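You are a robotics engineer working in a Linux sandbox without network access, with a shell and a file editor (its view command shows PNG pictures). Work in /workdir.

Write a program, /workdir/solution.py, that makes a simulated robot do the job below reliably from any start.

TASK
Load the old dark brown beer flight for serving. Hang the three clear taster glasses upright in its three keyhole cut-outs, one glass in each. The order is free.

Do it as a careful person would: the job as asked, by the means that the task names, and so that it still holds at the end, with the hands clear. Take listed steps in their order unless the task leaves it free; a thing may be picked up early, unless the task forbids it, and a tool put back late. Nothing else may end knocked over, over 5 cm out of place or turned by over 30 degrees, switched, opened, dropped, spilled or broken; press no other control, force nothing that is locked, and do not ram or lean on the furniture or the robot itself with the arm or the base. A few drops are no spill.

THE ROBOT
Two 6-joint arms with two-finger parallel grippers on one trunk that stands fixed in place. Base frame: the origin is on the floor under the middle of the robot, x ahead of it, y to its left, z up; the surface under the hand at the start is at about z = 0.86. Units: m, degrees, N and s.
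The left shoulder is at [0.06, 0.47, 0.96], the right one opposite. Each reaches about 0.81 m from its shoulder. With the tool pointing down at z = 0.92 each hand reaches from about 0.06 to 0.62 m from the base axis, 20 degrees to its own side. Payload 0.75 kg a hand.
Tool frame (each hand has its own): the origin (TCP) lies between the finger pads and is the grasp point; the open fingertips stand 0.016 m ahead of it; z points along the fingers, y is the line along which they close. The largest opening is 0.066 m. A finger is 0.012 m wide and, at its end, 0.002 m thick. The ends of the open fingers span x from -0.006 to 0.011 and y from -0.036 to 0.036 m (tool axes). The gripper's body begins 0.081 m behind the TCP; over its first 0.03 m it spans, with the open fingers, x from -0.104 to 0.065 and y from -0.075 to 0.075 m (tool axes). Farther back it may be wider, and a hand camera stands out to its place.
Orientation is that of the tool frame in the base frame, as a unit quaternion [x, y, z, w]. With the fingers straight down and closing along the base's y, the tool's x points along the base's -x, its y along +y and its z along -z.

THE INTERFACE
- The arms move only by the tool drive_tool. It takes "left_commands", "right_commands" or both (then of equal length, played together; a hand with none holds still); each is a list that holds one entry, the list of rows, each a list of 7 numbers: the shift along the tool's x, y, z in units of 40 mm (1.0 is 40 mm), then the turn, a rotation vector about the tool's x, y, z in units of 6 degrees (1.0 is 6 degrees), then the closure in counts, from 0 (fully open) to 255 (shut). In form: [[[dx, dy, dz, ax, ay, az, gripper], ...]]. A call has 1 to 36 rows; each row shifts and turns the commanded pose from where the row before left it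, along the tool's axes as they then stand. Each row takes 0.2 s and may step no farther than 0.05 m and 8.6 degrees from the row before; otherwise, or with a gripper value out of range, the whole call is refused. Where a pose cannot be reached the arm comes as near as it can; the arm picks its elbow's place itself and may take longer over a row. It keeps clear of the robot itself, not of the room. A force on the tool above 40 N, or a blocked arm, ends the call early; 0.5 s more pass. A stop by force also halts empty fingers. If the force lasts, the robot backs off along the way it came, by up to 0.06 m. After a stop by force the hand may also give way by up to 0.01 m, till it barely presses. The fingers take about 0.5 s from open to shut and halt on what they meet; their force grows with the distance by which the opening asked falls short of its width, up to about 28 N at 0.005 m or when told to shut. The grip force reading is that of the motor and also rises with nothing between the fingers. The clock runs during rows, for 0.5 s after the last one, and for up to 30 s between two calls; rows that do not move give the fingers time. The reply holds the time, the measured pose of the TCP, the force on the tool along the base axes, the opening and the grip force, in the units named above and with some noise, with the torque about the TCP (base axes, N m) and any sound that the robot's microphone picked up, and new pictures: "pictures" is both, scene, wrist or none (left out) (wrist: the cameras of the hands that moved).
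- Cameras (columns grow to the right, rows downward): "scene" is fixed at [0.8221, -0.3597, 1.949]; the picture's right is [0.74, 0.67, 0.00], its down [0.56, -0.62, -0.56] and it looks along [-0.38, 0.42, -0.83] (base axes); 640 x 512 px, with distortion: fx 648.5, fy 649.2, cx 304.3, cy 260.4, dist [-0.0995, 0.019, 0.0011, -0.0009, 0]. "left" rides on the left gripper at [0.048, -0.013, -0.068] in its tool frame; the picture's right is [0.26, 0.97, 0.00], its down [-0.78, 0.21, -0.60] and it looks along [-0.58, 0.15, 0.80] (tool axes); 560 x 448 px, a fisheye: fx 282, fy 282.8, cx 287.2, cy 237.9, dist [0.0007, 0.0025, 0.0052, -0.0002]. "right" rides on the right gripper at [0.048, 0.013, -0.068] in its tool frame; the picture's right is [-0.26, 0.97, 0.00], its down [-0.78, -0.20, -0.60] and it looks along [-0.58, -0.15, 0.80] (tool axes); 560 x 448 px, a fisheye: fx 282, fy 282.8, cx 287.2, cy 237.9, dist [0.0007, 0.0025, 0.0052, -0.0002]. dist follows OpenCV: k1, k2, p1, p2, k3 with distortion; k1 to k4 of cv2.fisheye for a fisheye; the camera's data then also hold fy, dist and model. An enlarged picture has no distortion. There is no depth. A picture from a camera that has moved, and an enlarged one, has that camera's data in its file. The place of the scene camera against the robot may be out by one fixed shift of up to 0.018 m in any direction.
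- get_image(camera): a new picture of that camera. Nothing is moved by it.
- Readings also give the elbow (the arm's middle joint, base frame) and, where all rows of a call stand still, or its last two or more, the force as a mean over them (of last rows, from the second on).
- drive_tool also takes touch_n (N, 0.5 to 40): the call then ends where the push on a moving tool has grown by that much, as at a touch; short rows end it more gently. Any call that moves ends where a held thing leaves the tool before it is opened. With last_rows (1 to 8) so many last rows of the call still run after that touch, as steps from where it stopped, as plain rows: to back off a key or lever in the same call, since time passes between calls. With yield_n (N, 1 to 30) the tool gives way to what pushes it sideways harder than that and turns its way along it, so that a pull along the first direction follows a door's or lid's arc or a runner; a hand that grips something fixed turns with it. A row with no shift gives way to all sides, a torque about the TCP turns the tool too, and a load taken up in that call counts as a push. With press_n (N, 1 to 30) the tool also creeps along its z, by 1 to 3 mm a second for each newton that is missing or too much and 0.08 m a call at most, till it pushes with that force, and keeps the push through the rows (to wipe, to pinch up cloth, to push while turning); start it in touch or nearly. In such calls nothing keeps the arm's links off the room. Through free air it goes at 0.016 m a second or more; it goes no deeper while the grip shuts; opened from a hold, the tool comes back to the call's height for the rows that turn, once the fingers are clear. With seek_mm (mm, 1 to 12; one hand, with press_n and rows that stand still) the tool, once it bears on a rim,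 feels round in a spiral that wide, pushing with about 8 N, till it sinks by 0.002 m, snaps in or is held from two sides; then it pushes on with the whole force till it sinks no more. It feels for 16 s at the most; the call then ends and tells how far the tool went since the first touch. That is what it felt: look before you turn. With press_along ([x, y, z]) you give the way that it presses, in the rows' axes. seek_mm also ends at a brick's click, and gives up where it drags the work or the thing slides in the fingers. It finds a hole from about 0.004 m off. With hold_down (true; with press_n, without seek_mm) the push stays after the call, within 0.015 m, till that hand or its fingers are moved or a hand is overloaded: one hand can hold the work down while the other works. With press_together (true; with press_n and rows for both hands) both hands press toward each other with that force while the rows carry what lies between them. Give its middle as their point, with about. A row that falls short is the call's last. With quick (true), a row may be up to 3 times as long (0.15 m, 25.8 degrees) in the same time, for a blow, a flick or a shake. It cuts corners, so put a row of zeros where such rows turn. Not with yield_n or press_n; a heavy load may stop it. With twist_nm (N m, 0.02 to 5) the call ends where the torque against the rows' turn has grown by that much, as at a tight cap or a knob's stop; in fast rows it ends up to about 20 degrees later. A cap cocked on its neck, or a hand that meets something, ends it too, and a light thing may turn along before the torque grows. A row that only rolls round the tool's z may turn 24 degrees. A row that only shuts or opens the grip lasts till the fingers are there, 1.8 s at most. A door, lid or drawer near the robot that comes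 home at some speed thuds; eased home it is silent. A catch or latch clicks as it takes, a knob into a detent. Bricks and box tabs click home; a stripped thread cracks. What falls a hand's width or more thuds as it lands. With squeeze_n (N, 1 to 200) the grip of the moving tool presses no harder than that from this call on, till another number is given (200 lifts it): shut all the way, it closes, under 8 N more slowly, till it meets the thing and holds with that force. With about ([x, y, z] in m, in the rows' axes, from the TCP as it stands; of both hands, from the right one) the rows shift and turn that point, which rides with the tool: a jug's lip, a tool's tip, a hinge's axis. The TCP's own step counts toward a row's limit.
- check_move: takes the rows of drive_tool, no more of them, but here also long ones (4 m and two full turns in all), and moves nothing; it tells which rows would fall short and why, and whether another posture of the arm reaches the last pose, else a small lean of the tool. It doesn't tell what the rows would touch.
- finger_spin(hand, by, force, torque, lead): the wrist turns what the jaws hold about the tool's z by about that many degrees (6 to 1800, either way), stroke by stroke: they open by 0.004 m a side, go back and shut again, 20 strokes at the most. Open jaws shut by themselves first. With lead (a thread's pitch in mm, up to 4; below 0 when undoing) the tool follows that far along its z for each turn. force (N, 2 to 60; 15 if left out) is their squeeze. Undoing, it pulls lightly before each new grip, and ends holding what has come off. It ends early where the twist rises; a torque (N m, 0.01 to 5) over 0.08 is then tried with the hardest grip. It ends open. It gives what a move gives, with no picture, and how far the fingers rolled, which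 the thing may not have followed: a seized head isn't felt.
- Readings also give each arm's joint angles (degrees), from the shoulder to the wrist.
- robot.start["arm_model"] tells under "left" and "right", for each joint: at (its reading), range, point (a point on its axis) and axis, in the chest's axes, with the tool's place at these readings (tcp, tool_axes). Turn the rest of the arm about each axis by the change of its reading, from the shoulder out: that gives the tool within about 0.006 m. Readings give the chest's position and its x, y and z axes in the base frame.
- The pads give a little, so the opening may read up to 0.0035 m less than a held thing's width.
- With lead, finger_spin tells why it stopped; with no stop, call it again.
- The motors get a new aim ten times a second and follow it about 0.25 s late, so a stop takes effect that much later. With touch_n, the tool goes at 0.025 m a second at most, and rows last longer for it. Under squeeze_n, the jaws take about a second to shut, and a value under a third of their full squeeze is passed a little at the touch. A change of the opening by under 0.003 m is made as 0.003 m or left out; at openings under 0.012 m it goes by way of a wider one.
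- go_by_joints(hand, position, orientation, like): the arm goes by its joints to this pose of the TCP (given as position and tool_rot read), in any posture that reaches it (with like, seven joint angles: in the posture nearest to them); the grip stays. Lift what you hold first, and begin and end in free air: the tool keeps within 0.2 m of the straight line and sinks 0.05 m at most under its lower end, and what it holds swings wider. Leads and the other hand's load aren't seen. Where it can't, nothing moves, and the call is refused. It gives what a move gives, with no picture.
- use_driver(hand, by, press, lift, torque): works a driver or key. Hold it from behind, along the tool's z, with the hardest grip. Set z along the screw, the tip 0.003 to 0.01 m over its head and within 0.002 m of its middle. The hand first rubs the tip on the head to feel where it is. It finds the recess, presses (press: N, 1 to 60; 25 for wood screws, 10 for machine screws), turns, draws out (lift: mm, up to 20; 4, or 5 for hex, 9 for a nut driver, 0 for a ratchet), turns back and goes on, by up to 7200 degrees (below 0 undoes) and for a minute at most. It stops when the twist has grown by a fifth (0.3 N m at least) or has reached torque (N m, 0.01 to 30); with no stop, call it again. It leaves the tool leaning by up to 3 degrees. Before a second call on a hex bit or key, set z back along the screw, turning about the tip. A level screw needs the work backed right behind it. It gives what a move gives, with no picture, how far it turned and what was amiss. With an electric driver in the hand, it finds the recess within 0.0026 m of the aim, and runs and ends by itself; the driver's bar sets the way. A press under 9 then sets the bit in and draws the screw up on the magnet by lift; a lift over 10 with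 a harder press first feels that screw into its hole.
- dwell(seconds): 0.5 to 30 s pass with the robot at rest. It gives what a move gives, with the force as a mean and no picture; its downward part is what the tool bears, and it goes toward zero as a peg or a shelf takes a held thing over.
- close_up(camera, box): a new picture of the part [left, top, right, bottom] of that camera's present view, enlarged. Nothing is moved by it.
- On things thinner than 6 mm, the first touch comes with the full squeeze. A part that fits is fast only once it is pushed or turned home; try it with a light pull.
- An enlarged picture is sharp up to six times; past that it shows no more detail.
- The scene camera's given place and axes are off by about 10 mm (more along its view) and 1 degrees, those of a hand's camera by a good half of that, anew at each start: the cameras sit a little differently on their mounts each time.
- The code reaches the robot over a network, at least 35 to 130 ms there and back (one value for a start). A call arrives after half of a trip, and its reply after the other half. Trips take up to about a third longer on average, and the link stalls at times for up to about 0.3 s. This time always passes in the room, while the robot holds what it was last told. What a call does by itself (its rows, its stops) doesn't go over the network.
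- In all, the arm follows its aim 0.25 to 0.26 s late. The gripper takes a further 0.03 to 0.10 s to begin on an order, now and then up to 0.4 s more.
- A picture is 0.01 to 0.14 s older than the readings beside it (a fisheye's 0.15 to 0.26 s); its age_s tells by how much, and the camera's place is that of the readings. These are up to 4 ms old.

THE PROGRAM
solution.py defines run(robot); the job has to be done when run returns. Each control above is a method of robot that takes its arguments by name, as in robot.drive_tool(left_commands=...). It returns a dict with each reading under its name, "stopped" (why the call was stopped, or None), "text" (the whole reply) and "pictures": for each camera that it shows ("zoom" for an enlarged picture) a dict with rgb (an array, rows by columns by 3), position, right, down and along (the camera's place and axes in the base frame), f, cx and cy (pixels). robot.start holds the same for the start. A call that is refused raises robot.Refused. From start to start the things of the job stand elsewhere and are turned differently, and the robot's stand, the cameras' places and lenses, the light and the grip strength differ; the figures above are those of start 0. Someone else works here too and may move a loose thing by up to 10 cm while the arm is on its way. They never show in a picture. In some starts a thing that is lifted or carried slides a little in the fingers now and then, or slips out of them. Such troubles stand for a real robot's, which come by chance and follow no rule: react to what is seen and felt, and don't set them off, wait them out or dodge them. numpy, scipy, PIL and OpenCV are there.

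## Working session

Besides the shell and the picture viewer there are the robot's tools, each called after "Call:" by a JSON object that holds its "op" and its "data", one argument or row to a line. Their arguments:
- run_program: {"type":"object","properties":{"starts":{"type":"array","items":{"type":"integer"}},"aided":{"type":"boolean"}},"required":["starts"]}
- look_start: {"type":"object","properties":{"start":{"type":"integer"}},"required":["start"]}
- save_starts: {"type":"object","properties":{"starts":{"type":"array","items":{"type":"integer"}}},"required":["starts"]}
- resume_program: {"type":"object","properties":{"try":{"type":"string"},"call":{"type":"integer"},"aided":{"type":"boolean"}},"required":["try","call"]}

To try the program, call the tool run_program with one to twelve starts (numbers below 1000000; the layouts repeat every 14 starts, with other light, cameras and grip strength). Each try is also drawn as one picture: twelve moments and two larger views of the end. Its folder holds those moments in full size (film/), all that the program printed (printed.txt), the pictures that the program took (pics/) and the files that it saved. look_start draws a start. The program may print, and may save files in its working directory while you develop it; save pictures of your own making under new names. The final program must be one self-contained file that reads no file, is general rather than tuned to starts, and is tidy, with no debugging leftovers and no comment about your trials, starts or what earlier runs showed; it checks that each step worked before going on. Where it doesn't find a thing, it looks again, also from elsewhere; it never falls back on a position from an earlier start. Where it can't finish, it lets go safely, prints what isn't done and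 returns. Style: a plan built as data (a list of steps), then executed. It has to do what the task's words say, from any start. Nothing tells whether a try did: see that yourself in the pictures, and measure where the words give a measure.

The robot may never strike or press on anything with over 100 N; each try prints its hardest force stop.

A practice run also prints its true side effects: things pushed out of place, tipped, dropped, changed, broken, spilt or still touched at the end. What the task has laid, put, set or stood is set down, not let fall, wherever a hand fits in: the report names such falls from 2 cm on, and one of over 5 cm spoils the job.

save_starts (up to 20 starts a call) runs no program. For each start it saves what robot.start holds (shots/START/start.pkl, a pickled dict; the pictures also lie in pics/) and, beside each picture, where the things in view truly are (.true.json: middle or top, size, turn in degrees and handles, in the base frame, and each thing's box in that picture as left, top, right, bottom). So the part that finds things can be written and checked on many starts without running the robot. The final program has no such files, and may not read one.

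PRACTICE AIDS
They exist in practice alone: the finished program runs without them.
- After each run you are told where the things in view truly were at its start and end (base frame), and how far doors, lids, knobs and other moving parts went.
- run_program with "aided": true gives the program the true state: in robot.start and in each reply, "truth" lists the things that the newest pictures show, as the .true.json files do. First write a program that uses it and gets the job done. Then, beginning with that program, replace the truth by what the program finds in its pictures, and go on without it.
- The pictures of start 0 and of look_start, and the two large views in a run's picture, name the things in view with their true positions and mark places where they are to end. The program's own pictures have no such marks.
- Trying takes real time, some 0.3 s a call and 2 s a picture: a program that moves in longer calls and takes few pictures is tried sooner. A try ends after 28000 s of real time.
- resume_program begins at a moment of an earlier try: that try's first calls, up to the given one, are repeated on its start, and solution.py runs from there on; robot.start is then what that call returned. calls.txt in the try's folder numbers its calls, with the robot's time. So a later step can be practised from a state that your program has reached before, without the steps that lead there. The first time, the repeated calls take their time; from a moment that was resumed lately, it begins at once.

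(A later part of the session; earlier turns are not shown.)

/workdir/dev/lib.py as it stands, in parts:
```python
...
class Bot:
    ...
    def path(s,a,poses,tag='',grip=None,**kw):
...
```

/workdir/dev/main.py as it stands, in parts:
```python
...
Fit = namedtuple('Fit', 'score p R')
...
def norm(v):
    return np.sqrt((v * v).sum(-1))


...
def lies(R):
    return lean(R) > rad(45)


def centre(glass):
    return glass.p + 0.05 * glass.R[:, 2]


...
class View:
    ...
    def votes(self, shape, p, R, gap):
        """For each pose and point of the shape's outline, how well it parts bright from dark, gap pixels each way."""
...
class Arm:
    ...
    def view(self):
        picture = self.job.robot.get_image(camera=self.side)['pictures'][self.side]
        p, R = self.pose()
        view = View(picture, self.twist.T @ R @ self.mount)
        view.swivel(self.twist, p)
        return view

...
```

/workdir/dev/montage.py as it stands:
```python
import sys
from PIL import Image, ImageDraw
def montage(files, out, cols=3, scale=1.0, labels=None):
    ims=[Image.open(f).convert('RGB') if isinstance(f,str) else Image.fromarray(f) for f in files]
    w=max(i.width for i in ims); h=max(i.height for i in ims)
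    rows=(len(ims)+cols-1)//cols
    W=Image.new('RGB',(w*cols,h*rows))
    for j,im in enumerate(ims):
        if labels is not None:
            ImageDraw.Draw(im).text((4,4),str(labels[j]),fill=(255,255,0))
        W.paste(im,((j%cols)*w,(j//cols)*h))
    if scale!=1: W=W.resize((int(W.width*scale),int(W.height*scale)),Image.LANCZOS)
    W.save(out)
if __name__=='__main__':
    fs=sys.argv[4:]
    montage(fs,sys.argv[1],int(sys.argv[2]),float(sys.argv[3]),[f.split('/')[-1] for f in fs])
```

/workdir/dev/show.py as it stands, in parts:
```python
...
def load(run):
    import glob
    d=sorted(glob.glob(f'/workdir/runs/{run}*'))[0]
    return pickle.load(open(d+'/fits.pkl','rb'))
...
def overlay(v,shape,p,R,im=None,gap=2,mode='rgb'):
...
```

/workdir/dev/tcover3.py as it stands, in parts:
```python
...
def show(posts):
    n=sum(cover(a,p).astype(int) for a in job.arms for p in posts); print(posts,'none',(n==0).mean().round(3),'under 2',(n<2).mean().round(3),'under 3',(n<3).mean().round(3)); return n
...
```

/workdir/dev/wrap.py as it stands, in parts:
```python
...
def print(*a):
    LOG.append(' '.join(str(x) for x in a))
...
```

Call:
{"op": "run_program", "data": {
  "starts": [34,35,40,162,126],
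  "aided": true
}}

```text
start 34: the program ran to its end; ended at 682 s after 328 calls; force stops 0; side effects: none; picture: runs/038_start34/film.png
truly, at the start (base frame, m): taster glass middle [0.353, 0.251, 0.913], turned 91.0 degrees; old beer flight first keyhole top [0.602, 0.14, 0.906], turned -90.0 degrees; taster glass middle [0.405, -0.016, 0.913], turned 45.0 degrees; old beer flight second keyhole top [0.602, 0.05, 0.906], turned -90.0 degrees; taster glass middle [0.425, -0.202, 0.913], turned -117.0 degrees; old beer flight third keyhole top [0.601, -0.04, 0.906], turned -90.0 degrees; grimy carriage bolt middle [0.577, 0.185, 0.917], turned -90.0 degrees; small-headed carriage bolt middle [0.575, -0.083, 0.917], turned -90.0 degrees; old beer flight middle [0.633, 0.05, 0.959], turned -90.0 degrees; top tool drawer middle [0.452, 0.019, 0.713], slid to 0.0 (shut 0.0, open 0.36)
truly, at the end (base frame, m): taster glass middle [0.6, 0.139, 0.963], turned 68.0 degrees; old beer flight first keyhole top [0.602, 0.139, 0.906], turned -90.0 degrees; taster glass middle [0.602, 0.048, 0.962], turned 47.0 degrees; old beer flight second keyhole top [0.601, 0.049, 0.906], turned -90.0 degrees; taster glass middle [0.6, -0.041, 0.963], turned -113.0 degrees; old beer flight third keyhole top [0.6, -0.041, 0.906], turned -90.0 degrees
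truly, parts that move: top tool drawer slides from 0 (shut) to 360 (open) mm: 0 at the start, 0 to 0 on the way, 0 at the end; top supply drawer slides from 0 (shut) to 360 (open) mm: 0 at the start, 0 to 0 on the way, 0 at the end; first toolbox latch turns from 0 (shut) to 80 (open) degrees: -0 at the start, -0 to -0 on the way, -0 at the end; work light button slides from 0 (shut) to 2 (open) mm: -0 at the start, -0 to -0 on the way, -0 at the end; second toolbox latch turns from 0 (shut) to 80 (open) degrees: -0 at the start, -0 to -0 on the way, -0 at the end; middle tool drawer slides from 0 (shut) to 360 (open) mm: 0 at the start, 0 to 0 on the way, 0 at the end; toolbox handle turns from 0 (shut) to 90 (open) degrees: -0 at the start, -0 to -0 on the way, -0 at the end; toolbox lid turns from 0 (shut) to 100 (open) degrees: -0 at the start, -0 to -0 on the way, -0 at the end
KNOCK [0.4 0.3 0.9] 14
NOW [([0.426, 0.267, 0.887], 83), ([0.405, -0.016, 0.913], 0), ([0.425, -0.202, 0.913], 0)]
STEP pick_up left #40
#95 Looking again, because the glass is not where it was.
#328 Done: a glass hangs in each of the three keyholes.

start 35: the program ran to its end; ended at 620 s after 299 calls; force stops 0; side effects: none; picture: runs/038_start35/film.png
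truly, at the start (base frame, m): taster glass middle [0.44, 0.32, 0.913], turned 103.0 degrees; old beer flight first keyhole top [0.602, 0.19, 0.906], turned -90.0 degrees; taster glass middle [0.405, -0.122, 0.913], turned -68.0 degrees; old beer flight second keyhole top [0.602, 0.1, 0.906], turned -90.0 degrees; taster glass middle [0.526, -0.172, 0.913], turned -44.0 degrees; old beer flight third keyhole top [0.601, 0.01, 0.906], turned -90.0 degrees; small-headed carriage bolt middle [0.575, -0.033, 0.917], turned -90.0 degrees; grimy carriage bolt middle [0.577, 0.235, 0.917], turned -90.0 degrees; old beer flight middle [0.633, 0.1, 0.959], turned -90.0 degrees; top tool drawer middle [0.452, 0.069, 0.713], slid to 0.0 (shut 0.0, open 0.36); grimy carriage bolt middle [0.691, -0.025, 0.917], turned -90.0 degrees
truly, at the end (base frame, m): taster glass middle [0.603, 0.189, 0.96], turned 76.0 degrees; old beer flight first keyhole top [0.603, 0.188, 0.906], turned -90.0 degrees; taster glass middle [0.603, 0.098, 0.963], turned 90.0 degrees; old beer flight second keyhole top [0.603, 0.098, 0.906], turned -90.0 degrees; taster glass middle [0.603, 0.008, 0.959], turned -24.0 degrees; old beer flight third keyhole top [0.603, 0.008, 0.906], turned -90.0 degrees
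truly, parts that move: top tool drawer slides from 0 (shut) to 360 (open) mm: 0 at the start, 0 to 0 on the way, 0 at the end; top supply drawer slides from 0 (shut) to 360 (open) mm: 0 at the start, 0 to 0 on the way, 0 at the end; second toolbox latch turns from 0 (shut) to 80 (open) degrees: -0 at the start, -0 to -0 on the way, -0 at the end; first toolbox latch turns from 0 (shut) to 80 (open) degrees: -0 at the start, -0 to -0 on the way, -0 at the end; middle tool drawer slides from 0 (shut) to 360 (open) mm: 0 at the start, 0 to 0 on the way, 0 at the end; work light button slides from 0 (shut) to 2 (open) mm: -0 at the start, -0 to -0 on the way, -0 at the end; toolbox handle turns from 0 (shut) to 90 (open) degrees: -0 at the start, -0 to -0 on the way, -0 at the end; toolbox lid turns from 0 (shut) to 100 (open) degrees: -0 at the start, -0 to -0 on the way, -0 at the end
KNOCK [ 0.4 -0.1  0.9] 262
NOW [([0.44, 0.32, 0.913], 0), ([0.415, -0.196, 0.887], 83), ([0.526, -0.172, 0.913], 0)]
STEP pick_up right #42
#299 Done: a glass hangs in each of the three keyholes.

start 40: the program ran to its end; ended at 636 s after 291 calls; force stops 0; side effects: none; picture: runs/038_start40/film.png
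truly, at the start (base frame, m): taster glass middle [0.441, 0.289, 0.913], turned -132.0 degrees; old beer flight first keyhole top [0.552, 0.14, 0.906], turned -90.0 degrees; taster glass middle [0.305, 0.064, 0.913], turned -28.0 degrees; old beer flight second keyhole top [0.552, 0.05, 0.906], turned -90.0 degrees; taster glass middle [0.344, -0.17, 0.913], turned -167.0 degrees; old beer flight third keyhole top [0.551, -0.04, 0.906], turned -90.0 degrees; small-headed carriage bolt middle [0.525, -0.083, 0.917], turned -90.0 degrees; grimy carriage bolt middle [0.527, 0.184, 0.917], turned -90.0 degrees; old beer flight middle [0.583, 0.05, 0.959], turned -90.0 degrees; grimy carriage bolt middle [0.641, -0.075, 0.917], turned -90.0 degrees; top tool drawer middle [0.402, 0.019, 0.713], slid to 0.0 (shut 0.0, open 0.36); grimy carriage bolt middle [0.643, 0.183, 0.917], turned -90.0 degrees
truly, at the end (base frame, m): taster glass middle [0.552, 0.14, 0.963], turned 111.0 degrees; old beer flight first keyhole top [0.552, 0.14, 0.906], turned -90.0 degrees; taster glass middle [0.551, 0.049, 0.963], turned -143.0 degrees; old beer flight second keyhole top [0.552, 0.049, 0.906], turned -90.0 degrees; taster glass middle [0.551, -0.04, 0.96], turned -179.0 degrees; old beer flight third keyhole top [0.551, -0.04, 0.906], turned -90.0 degrees
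truly, parts that move: top tool drawer slides from 0 (shut) to 360 (open) mm: 0 at the start, 0 to 0 on the way, 0 at the end; first toolbox latch turns from 0 (shut) to 80 (open) degrees: -0 at the start, -0 to -0 on the way, -0 at the end; top supply drawer slides from 0 (shut) to 360 (open) mm: 0 at the start, 0 to 0 on the way, 0 at the end; second toolbox latch turns from 0 (shut) to 80 (open) degrees: -0 at the start, -0 to -0 on the way, -0 at the end; work light button slides from 0 (shut) to 2 (open) mm: -0 at the start, -0 to -0 on the way, -0 at the end; toolbox handle turns from 0 (shut) to 90 (open) degrees: -0 at the start, -0 to -0 on the way, -0 at the end; toolbox lid turns from 0 (shut) to 100 (open) degrees: -0 at the start, -0 to -0 on the way, -0 at the end
KNOCK [0.3 0.1 0.9] 312
NOW [([0.441, 0.289, 0.913], 0), ([0.34, -0.001, 0.887], 83), ([0.344, -0.17, 0.913], 0)]
STEP pick_up right #38
#291 Done: a glass hangs in each of the three keyholes.

start 162: the program ran to its end; ended at 619 s after 292 calls; force stops 0; side effects: none; picture: runs/038_start162/film.png
truly, at the start (base frame, m): taster glass middle [0.364, 0.184, 0.913], turned -37.0 degrees; old beer flight first keyhole top [0.602, 0.19, 0.906], turned -90.0 degrees; taster glass middle [0.338, 0.076, 0.913], turned 121.0 degrees; old beer flight second keyhole top [0.602, 0.1, 0.906], turned -90.0 degrees; taster glass middle [0.382, -0.083, 0.913], turned 75.0 degrees; old beer flight third keyhole top [0.601, 0.01, 0.906], turned -90.0 degrees; work light button middle [0.51, 0.418, 1.153], slid to -0.0 (shut 0.0, open 0.002); small-headed carriage bolt middle [0.575, -0.033, 0.917], turned -90.0 degrees; grimy carriage bolt middle [0.577, 0.235, 0.917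], turned -90.0 degrees; old beer flight middle [0.633, 0.1, 0.959], turned -90.0 degrees; top tool drawer middle [0.452, 0.069, 0.713], slid to 0.0 (shut 0.0, open 0.36); grimy carriage bolt middle [0.691, -0.025, 0.917], turned -90.0 degrees
truly, at the end (base frame, m): taster glass middle [0.601, 0.191, 0.96], turned 153.0 degrees; old beer flight first keyhole top [0.602, 0.191, 0.906], turned -89.0 degrees; taster glass middle [0.602, 0.1, 0.962], turned -19.0 degrees; old beer flight second keyhole top [0.602, 0.1, 0.906], turned -89.0 degrees; taster glass middle [0.603, 0.01, 0.962], turned -107.0 degrees; old beer flight third keyhole top [0.603, 0.01, 0.906], turned -89.0 degrees
truly, parts that move: work light button slides from 0 (shut) to 2 (open) mm: -0 at the start, -0 to -0 on the way, -0 at the end; top tool drawer slides from 0 (shut) to 360 (open) mm: 0 at the start, 0 to 0 on the way, 0 at the end; top supply drawer slides from 0 (shut) to 360 (open) mm: 0 at the start, 0 to 0 on the way, 0 at the end; second toolbox latch turns from 0 (shut) to 80 (open) degrees: -0 at the start, -0 to -0 on the way, -0 at the end; first toolbox latch turns from 0 (shut) to 80 (open) degrees: -0 at the start, -0 to -0 on the way, -0 at the end; toolbox handle turns from 0 (shut) to 90 (open) degrees: -0 at the start, -0 to -0 on the way, -0 at the end; middle tool drawer slides from 0 (shut) to 360 (open) mm: 0 at the start, 0 to 0 on the way, 0 at the end; toolbox lid turns from 0 (shut) to 100 (open) degrees: -0 at the start, -0 to -0 on the way, -0 at the end
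KNOCK [ 0.4 -0.1  0.9] 250
NOW [([0.364, 0.184, 0.913], 0), ([0.338, 0.076, 0.913], 0), ([0.343, -0.146, 0.887], 83)]
STEP pick_up right #42
#292 Done: a glass hangs in each of the three keyholes.

start 126: the program ran to its end; ended at 1424 s after 414 calls; force stops 0; side effects: glass tipped; picture: runs/038_start126/film.png
truly, at the start (base frame, m): taster glass middle [0.443, 0.336, 0.913], turned 38.0 degrees; old beer flight first keyhole top [0.602, 0.19, 0.906], turned -90.0 degrees; taster glass middle [0.394, 0.067, 0.913], turned 132.0 degrees; old beer flight second keyhole top [0.602, 0.1, 0.906], turned -90.0 degrees; taster glass middle [0.457, -0.13, 0.913], turned -159.0 degrees; old beer flight third keyhole top [0.601, 0.01, 0.906], turned -90.0 degrees; small-headed carriage bolt middle [0.575, -0.033, 0.917], turned -90.0 degrees; grimy carriage bolt middle [0.577, 0.235, 0.917], turned -90.0 degrees; old beer flight middle [0.633, 0.1, 0.959], turned -90.0 degrees; top tool drawer middle [0.452, 0.069, 0.713], slid to 0.0 (shut 0.0, open 0.36); grimy carriage bolt middle [0.691, -0.025, 0.917], turned -90.0 degrees
truly, at the end (base frame, m): taster glass middle [0.603, 0.19, 0.962], turned -136.0 degrees; old beer flight first keyhole top [0.603, 0.19, 0.906], turned -90.0 degrees; taster glass middle [0.601, 0.1, 0.963], turned 35.0 degrees; old beer flight second keyhole top [0.602, 0.1, 0.906], turned -90.0 degrees; taster glass middle [0.369, -0.003, 0.887], turned 158.0 degrees; old beer flight third keyhole top [0.601, 0.01, 0.906], turned -90.0 degrees
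truly, parts that move: top tool drawer slides from 0 (shut) to 360 (open) mm: 0 at the start, 0 to 0 on the way, 0 at the end; top supply drawer slides from 0 (shut) to 360 (open) mm: 0 at the start, 0 to 0 on the way, 0 at the end; first toolbox latch turns from 0 (shut) to 80 (open) degrees: -0 at the start, -0 to -0 on the way, -0 at the end; second toolbox latch turns from 0 (shut) to 80 (open) degrees: -0 at the start, -0 to -0 on the way, -0 at the end; work light button slides from 0 (shut) to 2 (open) mm: -0 at the start, -0 to -0 on the way, -0 at the end; toolbox handle turns from 0 (shut) to 90 (open) degrees: -0 at the start, -0 to -0 on the way, -0 at the end; toolbox lid turns from 0 (shut) to 100 (open) degrees: -0 at the start, -0 to -0 on the way, -0 at the end
KNOCK [0.4 0.1 0.9] 242
NOW [([0.443, 0.336, 0.913], 0), ([0.372, -0.004, 0.887], 83), ([0.457, -0.13, 0.913], 0)]
#338 Looking again, because no glass was found that an arm can bring to a free keyhole.
#376 Looking again, because no glass was found that an arm can bring to a free keyhole.
#414 Looking again, because no glass was found that an arm can bring to a free keyhole.
#414 Not done: 1 of the three keyholes got no glass.
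```

```bash
cd /workdir && rm dev/KNOCK; cp dev/main_v11.py solution.py
```

```text
(no output)
```

```bash
cd /workdir && grep -E "sharpen.*true=\[0.3[67]" runs/038_start126/log.txt | sed -E 's/ +/ /g' | cut -c1-140 | head -6; cat > dev/v126.py <<'E'
import sys; sys.path.insert(0,'/workdir/dev')
from sdata import *
import main as M, show
from tcand import votes
from montage import montage
F=[f for f in show.load('038_start126') if f['shape']=='Glass' and M.lies(f['fit'][2]) and M.norm((M.centre(M.Fit(*f['fit']))-[0.372,-0.004,0])[:2])<0.05]
ims=[];lab=[]
for who in ('find_glasses','sharpen'):
    L=[f for f in F if f['who']==who and f['picture'].get('model')!='fisheye']
    for f in L[:8]:
        w=votes(show.view(f),M.GLASS,*f['fit'][1:],3 if who=='sharpen' else 2); print(who,f['n'],'%.2f rim %.2f body %.2f'%(w.mean(),w[:40].mean(),w[40:].mean()),f['fit'][1].round(3))
    if L: f=L[0]; ims+=[show.overlay(show.view(f),M.GLASS,*f['fit'][1:])]+[show.overlay(show.view(f),M.GLASS,*f['fit'][1:],mode='green')]*(who=='sharpen')
montage(ims,'/tmp/m.png',3,0.9,['']*len(ims))
E
python dev/v126.py
```

```text
 #36 t=109.2 judge/sharpen Glass s=0.29 d=[ 1.2 2.1 -10. ] tilt=[ 0.4 -0.6] E=[222.6 113.6 15.5] true=[0.372, -0.004, 0.887] 83
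 #41 t=109.2 judge/sharpen Glass s=0.20 d=[ 0.4 -3.3 -7.3] tilt=[0.2 0.7] E=[ 6.7 37. 18.2] true=[0.372, -0.004, 0.887] 83
 #42 t=109.2 judge/sharpen Glass s=0.52 d=[ 1.7 -1.5 12.5] tilt=[-16.7 -54.3] E=[13.5 8.6 13.2] true=[0.372, -0.004, 0.887] 83
 #159 t=415.2 judge/sharpen Glass s=0.18 d=[ 3.3 -4.5 8.5] tilt=[0.1 0.2] E=[11.6 36.5 34. ] true=[0.372, -0.004, 0.887] 83
 #265 t=713.0 judge/sharpen Glass s=0.29 d=[-8.7 8.4 6.2] tilt=[ 0. -0.1] E=[-155.1 145. 31.7] true=[0.369, -0.003, 0.887] 84
 #267 t=713.0 judge/sharpen Glass s=0.17 d=[-2. -1.6 -8.4] tilt=[-0.2 1. ] E=[ 2.2 37.5 17.1] true=[0.369, -0.003, 0.887] 84
find_glasses 32 0.30 rim 0.08 body 0.54 [ 0.364 -0.053  0.878]
find_glasses 32 0.47 rim 0.20 body 0.77 [0.399 0.056 0.896]
find_glasses 151 0.30 rim 0.07 body 0.54 [ 0.365 -0.05   0.886]
find_glasses 262 0.28 rim 0.06 body 0.52 [ 0.367 -0.049  0.89 ]
find_glasses 377 0.28 rim 0.16 body 0.42 [ 0.341 -0.035  0.872]
sharpen 42 0.52 rim 0.66 body 0.37 [0.401 0.054 0.893]
sharpen 380 0.24 rim 0.18 body 0.29 [ 0.336 -0.035  0.868]
```

View /tmp/m.png

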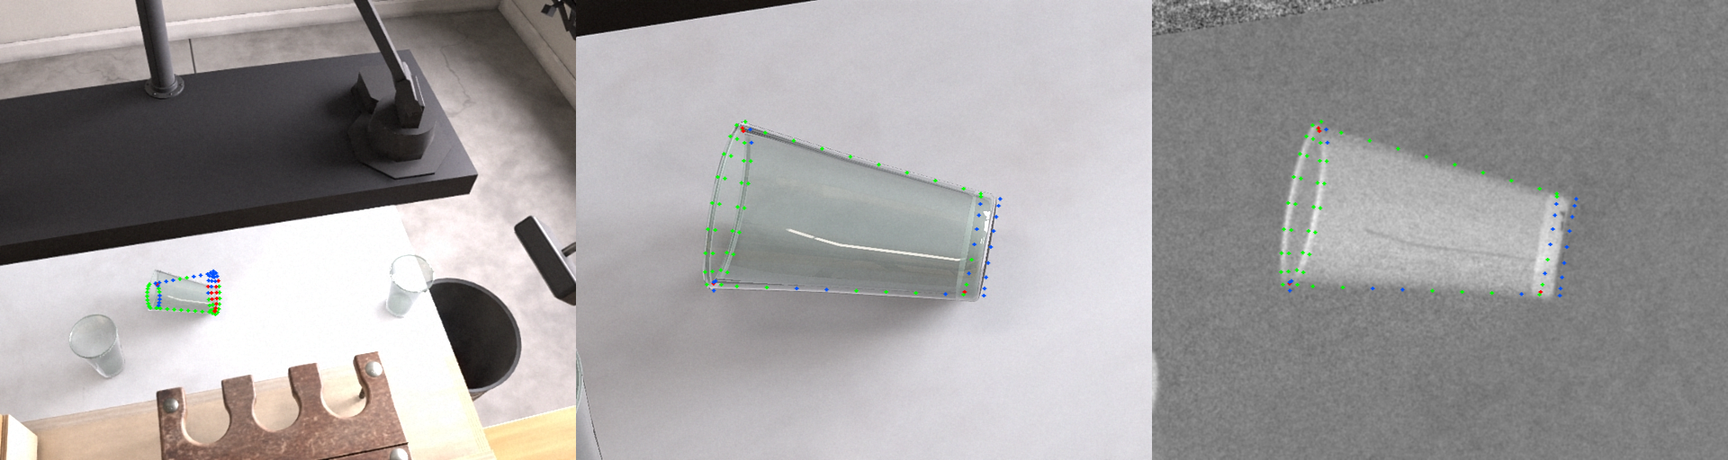

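```bash
cd /workdir; ls; ls dev; md5sum solution.py dev/main.py dev/main_v1*.py; wc -l dev/main.py
```

```text
dev
pics
runs
shots
solution.py
start0
__pycache__
acand.py
aim.py
aim2.py
aim3.py
aim4.py
anear3.py
arm.py
balls.py
bench.py
bench2.py
bench3.py
c1.py
c2.py
e1.py
e2.py
e3.py
fit1.py
forces.py
geo.py
letgo.py
lib.py
main.py
main_v1.py
main_v10.py
main_v11.py
main_v12.py
main_v13.py
main_v2.py
main_v3.py
main_v4.py
main_v5.py
main_v6.py
main_v7.py
main_v8.py
main_v9.py
montage.py
moves.py
near.py
near2.py
obst.py
obst2.py
old_aided.py
sdata.py
show.py
stub.py
summ.py
surv.py
t1.py
t10.py
t2.py
t2003.py
t2021.py
t3.py
t36.py
t4.py
t5.py
t6.py
t7.py
t8.py
t9.py
tcand.py
tcover.py
tcover2.py
tcover3.py
tfall.py
tgreen.py
thand.py
tilts.py
tilts2.py
tjudge.py
tlayer.py
tlying.py
tmem.py
tnear3.py
tplan.py
trank.py
tsame.py
v126.py
vfar.py
vhand.py
view1.py
view2.py
view3.py
vis.py
vnear3.py
wall.py
wrap.py
d5a080cb17cf316ece21817700dbcd0c  solution.py
0776180addba58867575bd091a30b140  dev/main.py
fa956c0bc6c05cb64d9dc19805d24283  dev/main_v1.py
94cb2a857accdd65f645d17f3bfd1264  dev/main_v10.py
d5a080cb17cf316ece21817700dbcd0c  dev/main_v11.py
cac189bd00c37e90c232a89814615c20  dev/main_v12.py
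0776180addba58867575bd091a30b140  dev/main_v13.py
1130 dev/main.py
```

```bash
cd /workdir; sed -n 1,420p dev/main.py
```

```text
"""Hang the three taster glasses in the keyholes of the old dark beer flight.

The scene camera finds the flight and the glasses. From that a list of steps is planned: which arm
takes which glass to which keyhole, and from where. Each glass is gripped from the side under its
rim and lowered into its keyhole, both guided by the hand's camera. At the end each hung glass is
looked at, and seated anew if it leans.

A step that fails its check raises Setback. The hands are then cleared, with a held glass stood on
the bench, and the rest is planned from a fresh look. A glass that has fallen over is stood up first.

A pose is a pair (position, rotation matrix) in the base frame.
"""
import contextlib
import functools
import itertools
from collections import namedtuple

import cv2
import numpy as np
from scipy.spatial.transform import Rotation as Rot

rad = np.radians
UP = np.array([0.0, 0.0, 1.0])
LEVEL = np.eye(3)

BENCH = 0.86
BOARD = BENCH + 0.109       # top of the flight
SEAT = -0.0605              # foot of a hung glass, from the top of the flight
GRIP = 0.080                # TCP over the foot of a held glass
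WAIST = 0.060               # the same for a glass that is picked up from its side
SHY = 0.003                 # TCP short of its axis, so that the open fingers have room round it
CARRY = BENCH + 0.225       # TCP height at which a held glass clears the standing ones
REACH = 0.597               # shoulder to wrist, a little short of a straight elbow
STRAIGHT = rad(46)          # with less bend in the elbow, friction may read as a force of 40 N
HOME = 0.27, 10, 70         # distance, inward bearing and pitch of the hand's pose close before its shoulder
SQUEEZE = 20                # grip force, N
UPRIGHT = rad(6.0)          # a hung glass that leans more is seated anew
ROUNDS = 15                 # plans that are tried before giving up

# action names a method of Job; place is a point or a keyhole's number; roll and draw are for a fallen glass.
Step = namedtuple('Step', 'action arm place heading pitch roll draw', defaults=(None,) * 6)
Fit = namedtuple('Fit', 'score p R')


class Setback(Exception):
    """A step did not go as planned."""


# ---------------------------------------------------------------------------------- geometry

def norm(v):
    return np.sqrt((v * v).sum(-1))


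def unit(v):
    return v / (norm(v)[..., None] + 1e-9)


def ring(angle):
    return np.stack([np.cos(angle), np.sin(angle), 0 * angle], -1)


def turn(vector):
    return Rot.from_rotvec(vector).as_matrix()


def between(a, b):
    """The rotation vector that takes direction a to direction b."""
    axis = np.cross(a, b)
    return unit(axis) * np.arctan2(norm(axis), a @ b)


def azimuth(v):
    return np.arctan2(v[..., 1], v[..., 0])


def lean(R):
    return norm(between(R[:, 2], UP))


def lies(R):
    return lean(R) > rad(45)


def centre(glass):
    return glass.p + 0.05 * glass.R[:, 2]


def tool_axes(heading, pitch):
    """Fingers along the heading, pitched down, closing level, with the camera below them."""
    z = np.cos(pitch)[..., None] * ring(heading) - np.sin(pitch)[..., None] * UP
    y = np.broadcast_to(ring(heading + np.pi / 2), z.shape)
    return np.stack([np.cross(y, z), y, z], -1)


def stance(point, heading, pitch, back=0.0, z=None):
    """The tool pose that faces a point from some way back, at its height or at z."""
    p = point - np.asarray(back)[..., None] * ring(heading)
    if z is not None:
        p[..., 2] = z
    return p, tool_axes(heading, pitch)


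def on_side(heading):
    """The axes of a fallen glass with its rim toward the heading."""
    return turn(heading * UP) @ turn([0, np.arccos(Glass.TAPER), 0])


# ------------------------------------------------------------------------------------ vision

class View:
    """A picture with its camera. Glass is bright and old wood dark in green; fine lines are bright in grain."""

    def __init__(self, picture, shift):
        self.picture, self.fisheye = picture, picture.get('model') == 'fisheye'
        self.eye = picture['position'] + shift
        self.axes = Rot.from_matrix(np.array([picture[k] for k in ('right', 'down', 'along')]).T).as_matrix()
        self.size = np.array(picture['rgb'].shape[1::-1])
        red, green, blue = np.moveaxis(picture['rgb'].astype(np.float32), -1, 0)
        light = (red + green + blue) / 3 + 25
        grain = abs(cv2.Laplacian(cv2.GaussianBlur(np.log(light), (0, 0), 0.6), cv2.CV_32F))
        tint = (green - (red + blue) / 2) / light
        # An overexposed pixel has a false tint, and is not seen through glass.
        glare = np.clip((cv2.GaussianBlur(np.maximum(red, blue), (0, 0), 0.8) - 244) / 6, 0, 1)
        sound = glare <= np.percentile(glare, 5)
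        neutral = np.median(tint[sound & (light >= np.median(light[sound]))])
        self.layers = {'green': tint - glare * np.maximum(tint - neutral + 0.01, 0), 'light': np.log(light),
                       'grain': np.log(cv2.GaussianBlur(grain, (0, 0), 1) + 0.01)}

    def project(self, q):
        c = self.picture
        k = [float(v) for v in c.get('dist', np.zeros(5))]
        x, y, z = np.moveaxis(q, -1, 0)
        if self.fisheye:
            r = np.hypot(x, y) + 1e-9
            t = np.arctan2(r, z)
            s = t * t
            gain = t / r * (1 + s * (k[0] + s * (k[1] + s * (k[2] + s * k[3]))))
            x, y = x * gain, y * gain
        else:
            x, y = x / np.maximum(z, 0.01), y / np.maximum(z, 0.01)
            s = x * x + y * y
            gain = 1 + s * (k[0] + s * (k[1] + s * k[4]))
            x, y = (x * gain + 2 * k[2] * x * y + k[3] * (s + 2 * x * x),
                    y * gain + 2 * k[3] * x * y + k[2] * (s + 2 * y * y))
        return x * c['f'] + c['cx'], y * c.get('fy', c['f']) + c['cy']

    def pixels(self, points):
        return np.stack(self.project((points - self.eye) @ self.axes), -1)

    def votes(self, shape, p, R, gap):
        """For each pose and point of the shape's outline, how well it parts bright from dark, gap pixels each way."""
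        eye = ((self.eye - p)[:, None] @ R).astype(np.float32)
        to_camera = (R.transpose(0, 2, 1) @ self.axes).astype(np.float32)
        votes = []
        for layer, contrast, *probes in shape.probes(eye, gap / self.picture['f']):
            if (layer, gap) not in self.layers:
                self.layers[layer, gap] = cv2.GaussianBlur(self.layers[layer], (0, 0), 0.6 * gap)
            bright, dark = (cv2.remap(self.layers[layer, gap], *self.project(np.float32(x - eye) @ to_camera),
                                      cv2.INTER_LINEAR, borderValue=np.nan) for x in probes)
            votes.append(np.tanh((bright - dark) / contrast))
        return np.nan_to_num(np.concatenate(votes, 1))

    def score(self, shape, p, R, gap):
        return self.votes(shape, p, R, gap).mean(1)

    def doubt(self, p, shift, sway=0.0, slide=0.0, spin=0.0):
        """Standard errors of a pose at p: the camera shifts and sways, the thing slides and spins."""
        rows = [np.r_[np.cross(e, p - self.eye), e] * rad(sway) for e in np.eye(3)]
        own = np.r_[np.hypot(shift, slide), np.hypot(shift, slide), shift, 0, 0, rad(spin)]
        return np.linalg.qr(np.r_[rows, np.diag(own)])[1]

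    def fit(self, shape, p, R, doubt, gap=2, taken=()):
        """The best pose near (p, R) and off the taken places, from several runs of differential evolution."""
        rng, fits = np.random.default_rng(0), []
        for spread, coarse in ((1, 1.5), (2, 1.5), (2, 1.5), (2, 2.5)):
            x = rng.normal(size=(2000, len(doubt)))
            for blur in np.repeat(np.geomspace(coarse * gap, gap, 3), 8).tolist():
                twist = spread * x @ doubt
                ps, Rs = p + twist[:, :3], turn(twist[:, 3:]) @ R
                score = self.score(shape, ps, Rs, blur) - sum(norm((ps - other)[:, :2]) < 0.03 for other in taken)
                order = np.argsort(0.004 * (x * x).sum(1) - score)[:36]
                a, b, c = x[rng.choice(order, size=(3, 280))]
                x = np.r_[x[order], a + 0.6 * (b - c) + 0.005 * rng.normal(size=a.shape)]
            fits.append(Fit(score[order[0]], ps[order[0]], Rs[order[0]]))
        return max(fits, key=lambda fit: fit.score)

    def vet(self, glass, fit, gap=2):
        """Score a fallen glass by the weaker of its rim and its body, as either may fit straight edges by chance."""
        rim, body = np.split(self.votes(glass, fit.p[None], fit.R[None], gap)[0], [2 * glass.POINTS])
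        return fit._replace(score=min(rim.mean(), body.mean())) if lies(fit.R) else fit

    def swivel(self, rotation, about):
        self.eye, self.axes = about + rotation @ (self.eye - about), rotation @ self.axes

    def in_line(self, a, b):
        """Whether two points cover each other in this picture, to within the radius of a glass."""
        return norm(np.cross(unit(a - self.eye), b - self.eye)) < 0.028

    def scan(self, shape, z, step, yaws, count, attitude=LEVEL):
        """The most promising poses of a shape anywhere on a level plane."""
        x, y = np.mgrid[0.18:0.85:step, -0.6:0.6:step].reshape(2, -1)
        p = np.c_[x, y, np.full(len(x), z)]
        pixels = self.pixels(p)
        p, Rs = p[((pixels > 0) & (pixels < self.size)).all(1)], turn(np.outer(yaws, UP)) @ attitude
        gap = max(2, round(0.8 * step * self.picture['f'] / np.percentile(norm(p - self.eye), 20)))
        parts = np.array_split(p, len(p) // 1000 + 1)
        score = np.block([[self.score(shape, part, R[None], gap) for part in parts] for R in Rs])
        for _ in range(count):
            yaw, best = np.unravel_index(score.argmax(), score.shape)
            yield p[best], Rs[yaw]
            score[:, norm(p - p[best]) < 0.05] = -1


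def across(points, tangent, outward, eye):
    """The direction in which an outline is left, as seen from the eye."""
    normal = unit(np.cross(tangent, points - eye))
    return normal * np.sign((normal * outward).sum(-1, keepdims=True))


class Glass:
    """A tapered glass with its origin at its foot. It shows its rim, its wall and its thick base."""
    RADIUS, HEIGHT = 0.033, 0.105
    RIM, RIM_Z, BEAD = 0.0319, 0.1038, 0.002
    INSIDE, OUTSIDE, TAPER = 0.019, 0.021, 0.118
    BASE, BASE_Z = 0.0199, 0.0081
    POINTS = 20             # round the rim, which is probed inward and outward, and round the base

    def graze(self, eye, radius):
        return np.arccos(np.clip((radius + self.TAPER * eye[..., 2]) / norm(eye[..., :2]), -1, 1))

    def wall(self, eye, radius, heights):
        """Points up both sides of the wall as the eye sees it, and the way out from them."""
        up, height = np.float32(UP), np.float32(np.tile(heights, 2))[:, None]
        side = ring(azimuth(eye) + self.graze(eye, radius) * np.repeat(np.float32([-1, 1]), len(heights)))
        wall = (radius + self.TAPER * height) * side + height * up
        return wall, across(wall, self.TAPER * side + up, side, eye)

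    def probes(self, eye, gap):
        up = np.float32(UP)
        angle = np.linspace(0, 2 * np.pi, self.POINTS, endpoint=False, dtype=np.float32)
        out = ring(azimuth(eye) + angle)
        along = np.cross(up, out)
        rim = self.RIM * out + self.RIM_Z * up
        off_rim = across(rim, along, out, eye)
        wall, off_wall = self.wall(eye, self.INSIDE, np.linspace(0.015, 0.095, 8))
        far = np.float32(np.cos(angle) < np.cos(self.graze(eye, self.INSIDE)))[..., None]
        base = self.BASE * out + self.BASE_Z * far * up
        off_base = across(base, along, out, eye)
        d = gap * norm(eye - 0.05 * up)[..., None]
        yield ('green', 0.015, np.concatenate([rim, rim, wall - d * off_wall, base - d * off_base], 1),
               np.concatenate([rim + (d + self.BEAD) * off_rim, rim - (d + self.BEAD) * off_rim,
                               wall + d * off_wall, base + d * off_base], 1))


class NearGlass(Glass):
    """From close by, the outside of the wall also shows as a fine line."""

    def probes(self, eye, gap):
        yield from super().probes(eye, gap)
        wall, off = self.wall(eye, self.OUTSIDE, np.linspace(0.008, 0.09, 12))
        off = 2 * gap * norm(wall - eye)[..., None] * off
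        yield 'grain', 0.6, np.concatenate([wall, wall], 1), np.concatenate([wall + off, wall - off], 1)


class Flight:
    """The board with its origin on top of the middle keyhole and its slots open toward -x."""
    FRONT, BACK, HALF, THICK, FILLET = -0.049, 0.111, 0.150, 0.020, 0.003
    HOLES, HOLE, SLOT, NECK = (0.09, 0.0, -0.09), 0.029, 0.025, -0.017
    BOLTS, HEAD = ((-0.027, -0.133), (-0.025, 0.135), (0.091, 0.133), (0.089, -0.125)), 0.0105

    def __init__(self):
        cuts = [self.HALF] + [y + s * self.SLOT for y in self.HOLES for s in (1, -1)] + [-self.HALF]
        edges = [((self.BACK, -self.HALF), (self.BACK, self.HALF), (1, 0), 12)]
        edges += [((self.FRONT, a), (self.FRONT, b), (-1, 0), 4) for a, b in zip(cuts[::2], cuts[1::2])]
        for s in (1, -1):
            edges += [((self.FRONT, s * self.HALF), (self.BACK, s * self.HALF), (0, s), 10)]
            edges += [((self.FRONT, y + s * self.SLOT), (self.NECK, y + s * self.SLOT), (0, -s), 3) for y in self.HOLES]
        outline = [([*p, 0], [*out, 0]) for a, b, out, n in edges for p in np.linspace(a, b, 2 * n + 1)[1::2]]
        outline += [(self.HOLE * o + (0, y, 0), -o) for y in self.HOLES for o in ring(rad(np.linspace(-100, 100, 8)))]
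        heads = [(self.HEAD * o + (*bolt, 0.001), o) for bolt in self.BOLTS for o in ring(np.arange(6) * np.pi / 3)]
        self.outline, self.out = np.float32(outline).transpose(1, 0, 2)
        self.heads, self.head_out = np.float32(heads).transpose(1, 0, 2)

    def probes(self, eye, gap):
        up = np.float32(UP)
        facing = np.float32(((eye - self.outline) * self.out).sum(-1, keepdims=True) > 0)
        edge = self.outline - self.FILLET * (self.out + up) - facing * (self.THICK - 2 * self.FILLET) * up
        off_edge = across(edge, np.cross(up, self.out), self.out, eye)
        off_head = across(self.heads, np.cross(up, self.head_out), self.head_out, eye)
        d = gap * norm(edge - eye)[..., None]
        e = np.minimum(gap * norm(self.heads - eye)[..., None], 0.004)
        yield ('green', 0.03, np.concatenate([edge + (self.FILLET + d) * off_edge, self.heads - e * off_head], 1),
               np.concatenate([edge + (self.FILLET - d) * off_edge, self.heads + e * off_head], 1))


class Fingers:
    """The outline of the open fingertips in the tool frame."""
    CORNERS = np.array([[14.3, 44.8, -10], [9.0, 33.3, 16.5], [-1.1, 32.9, 15.7], [-11.7, 35.7, -15]]) / 1000

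    def __init__(self):
        edges = [(s, a * (1, s, 1), b * (1, s, 1), n) for s in (1, -1)
                 for a, b, n in zip(self.CORNERS, self.CORNERS[1:], (8, 5, 8))]
        outline = [(p, s * unit(a - b)) for s, a, b, n in edges for p in np.linspace(a, b, 2 * n + 1)[1::2]]
        self.outline, self.along = np.float32(outline).transpose(1, 0, 2)

    def probes(self, eye, gap):
        off = gap * np.cross(self.along, self.outline - eye)
        off *= (gap * norm(self.outline - eye) / norm(off))[..., None]
        yield 'light', 0.5, self.outline + off, self.outline - off


GLASS, NEAR_GLASS, FLIGHT, FINGERS = Glass(), NearGlass(), Flight(), Fingers()
# How a hung glass may lie: it shifts a little, and rocks about the top of the board.
IN_KEYHOLE = np.r_[0.0025 * np.eye(6)[:3], [rad(3.5) * np.r_[np.cross(e, SEAT * UP), e] for e in LEVEL[:2]]]


# -------------------------------------------------------------------------------------- arms

class Arm:
    """One arm. Its joints trail their command by friction, so paths are sent with that lag added."""

    def __init__(self, job, side):
        self.job, self.side = job, side
        self.inward = -1 if side == 'left' else 1
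        model = job.state['arm_model'][side]
        shoulder, elbow, wrist = np.array(model['point'])[1::2]
        self.shoulder = shoulder + job.state['chest position']
        self.upper, self.fore, self.hand = norm(np.array([elbow - shoulder, wrist - elbow, model['tcp'] - wrist]))
        self.aim = None                     # the commanded joint angles, once they are known
        self.closure = 0
        self.extra_lag = np.zeros((2, 6))
        self.mount = np.zeros(3)            # true less given place of the camera, in tool axes
        self.twist = LEVEL                  # turns the hand from how it is read to how it truly lies
        self.load = None                    # foot and axis of the held glass, in the tool frame
        self.stooped = None                 # while it reaches for a fallen glass, the pose it came down from
        self.bench = BENCH                  # height of the bench as this hand last saw it

    def pose(self):
        position, rotation = (self.job.state[self.side + reading] for reading in ('_position', '_tool_rot'))
        return np.array(position), self.twist @ Rot.from_quat(rotation).as_matrix()

    def glass(self):
        """Foot and axis of the held glass."""
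        p, R = self.pose()
        return p + R @ self.load[0], R @ self.load[1]

    def view(self):
        picture = self.job.robot.get_image(camera=self.side)['pictures'][self.side]
        p, R = self.pose()
        view = View(picture, self.twist.T @ R @ self.mount)
        view.swivel(self.twist, p)
        return view

    def correct(self, view, fit, rotation):
        """Put this much of how a thing seems turned down to the hand's reading. Returns the fit without it."""
        p = self.pose()[0]
        self.twist = rotation @ self.twist
        view.swivel(rotation, p)
        return Fit(fit.score, p + rotation @ (fit.p - p), rotation @ fit.R)

    def bearing(self, p):
        return azimuth(p - self.shoulder)

    def wrist(self, pose):
        return pose[0] - self.hand * pose[1][..., 2] @ self.twist - self.shoulder

    def joints(self, pose):
        """Bearing and rise of the upper arm, bend of the elbow and the three wrist angles."""
        w = self.wrist(pose)
        cosine = (norm(w) ** 2 - self.upper ** 2 - self.fore ** 2) / (2 * self.upper * self.fore)
        bend = np.arccos(np.clip(cosine, -1, 1))
        rise = (np.arctan2(w[..., 2], norm(w[..., :2]))
                + np.arctan2(self.fore * np.sin(bend), self.upper + self.fore * np.cos(bend)))
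        M = np.swapaxes(tool_axes(azimuth(w), bend - rise), -1, -2) @ self.twist.T @ pose[1]
        return np.stack([azimuth(w), rise, bend, azimuth(M[..., 2]), np.arccos(np.clip(M[..., 2, 2], -1, 1)),
                         np.arctan2(M[..., 2, 1], -M[..., 2, 0])], -1)

    def place(self, q):
        """The pose that is read at these joint angles."""
        fore = tool_axes(q[0], q[2] - q[1])
        R = fore @ Rot.from_euler('ZYZ', q[3:]).as_matrix()
        elbow = self.shoulder + self.upper * tool_axes(q[0], -q[1])[:, 2]
        return elbow + self.fore * fore[:, 2] + self.hand * R[:, 2], R

    def lag(self, q):
        """How far each joint trails when it goes up and when it goes down."""
        lever = self.upper * np.cos(q[1]) + self.fore * np.cos(q[2] - q[1])
        load = 0.3 * (self.load is not None)
        return rad([[0.15, 5.2 * lever + load, 0.1, 0.3, 0.2, 0.2],
                    [-0.15, load - 0.1, -0.85, -0.3, -0.3, -0.2]]) + self.extra_lag

    def send(self, path, **options):
        """Command these joint angles, one a row. Returns whether the arm could take them all."""
        for part in (path[i:i + 36] for i in range(0, len(path), 36)):
            poses = [self.place(q) for q in [self.aim] + part]
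            rows = [[*(p1 - p) @ R / 0.04, *Rot.from_matrix(R.T @ R1).as_rotvec(degrees=True) / 6, self.closure]
                    for (p, R), (p1, R1) in zip(poses, poses[1:])]
            reply = self.job.command('drive_tool', **{self.side + '_commands': [np.array(rows).tolist()]}, **options)
            self.aim = None if reply['stopped'] or 'out of reach' in reply['text'] else part[-1]
            if reply['stopped']:
                raise Setback(f"the {self.side} arm was stopped: {reply['stopped']}")
            if self.aim is None:
                return False
        return True

    def leap(self, pose):
        """Go by the joints. This also tells what the commanded pose is."""
        self.job.command('go_by_joints', hand=self.side, position=pose[0].tolist(),
                         orientation=Rot.from_matrix(self.twist.T @ pose[1]).as_quat().tolist(),
                         like=self.job.state[self.side + '_joint angles'])
        self.aim = self.joints(pose)

    def follow(self, path, step=0.025, learn=3):
        """Drive through the joint angles, in rows no longer than step. The first few joints learn from the miss."""
        if self.aim is None:
            self.leap(self.pose())
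        here = self.joints(self.pose())
        lag, way, rows = self.aim - here, np.zeros(6), []
        for a, b in zip([here] + path, path):
```

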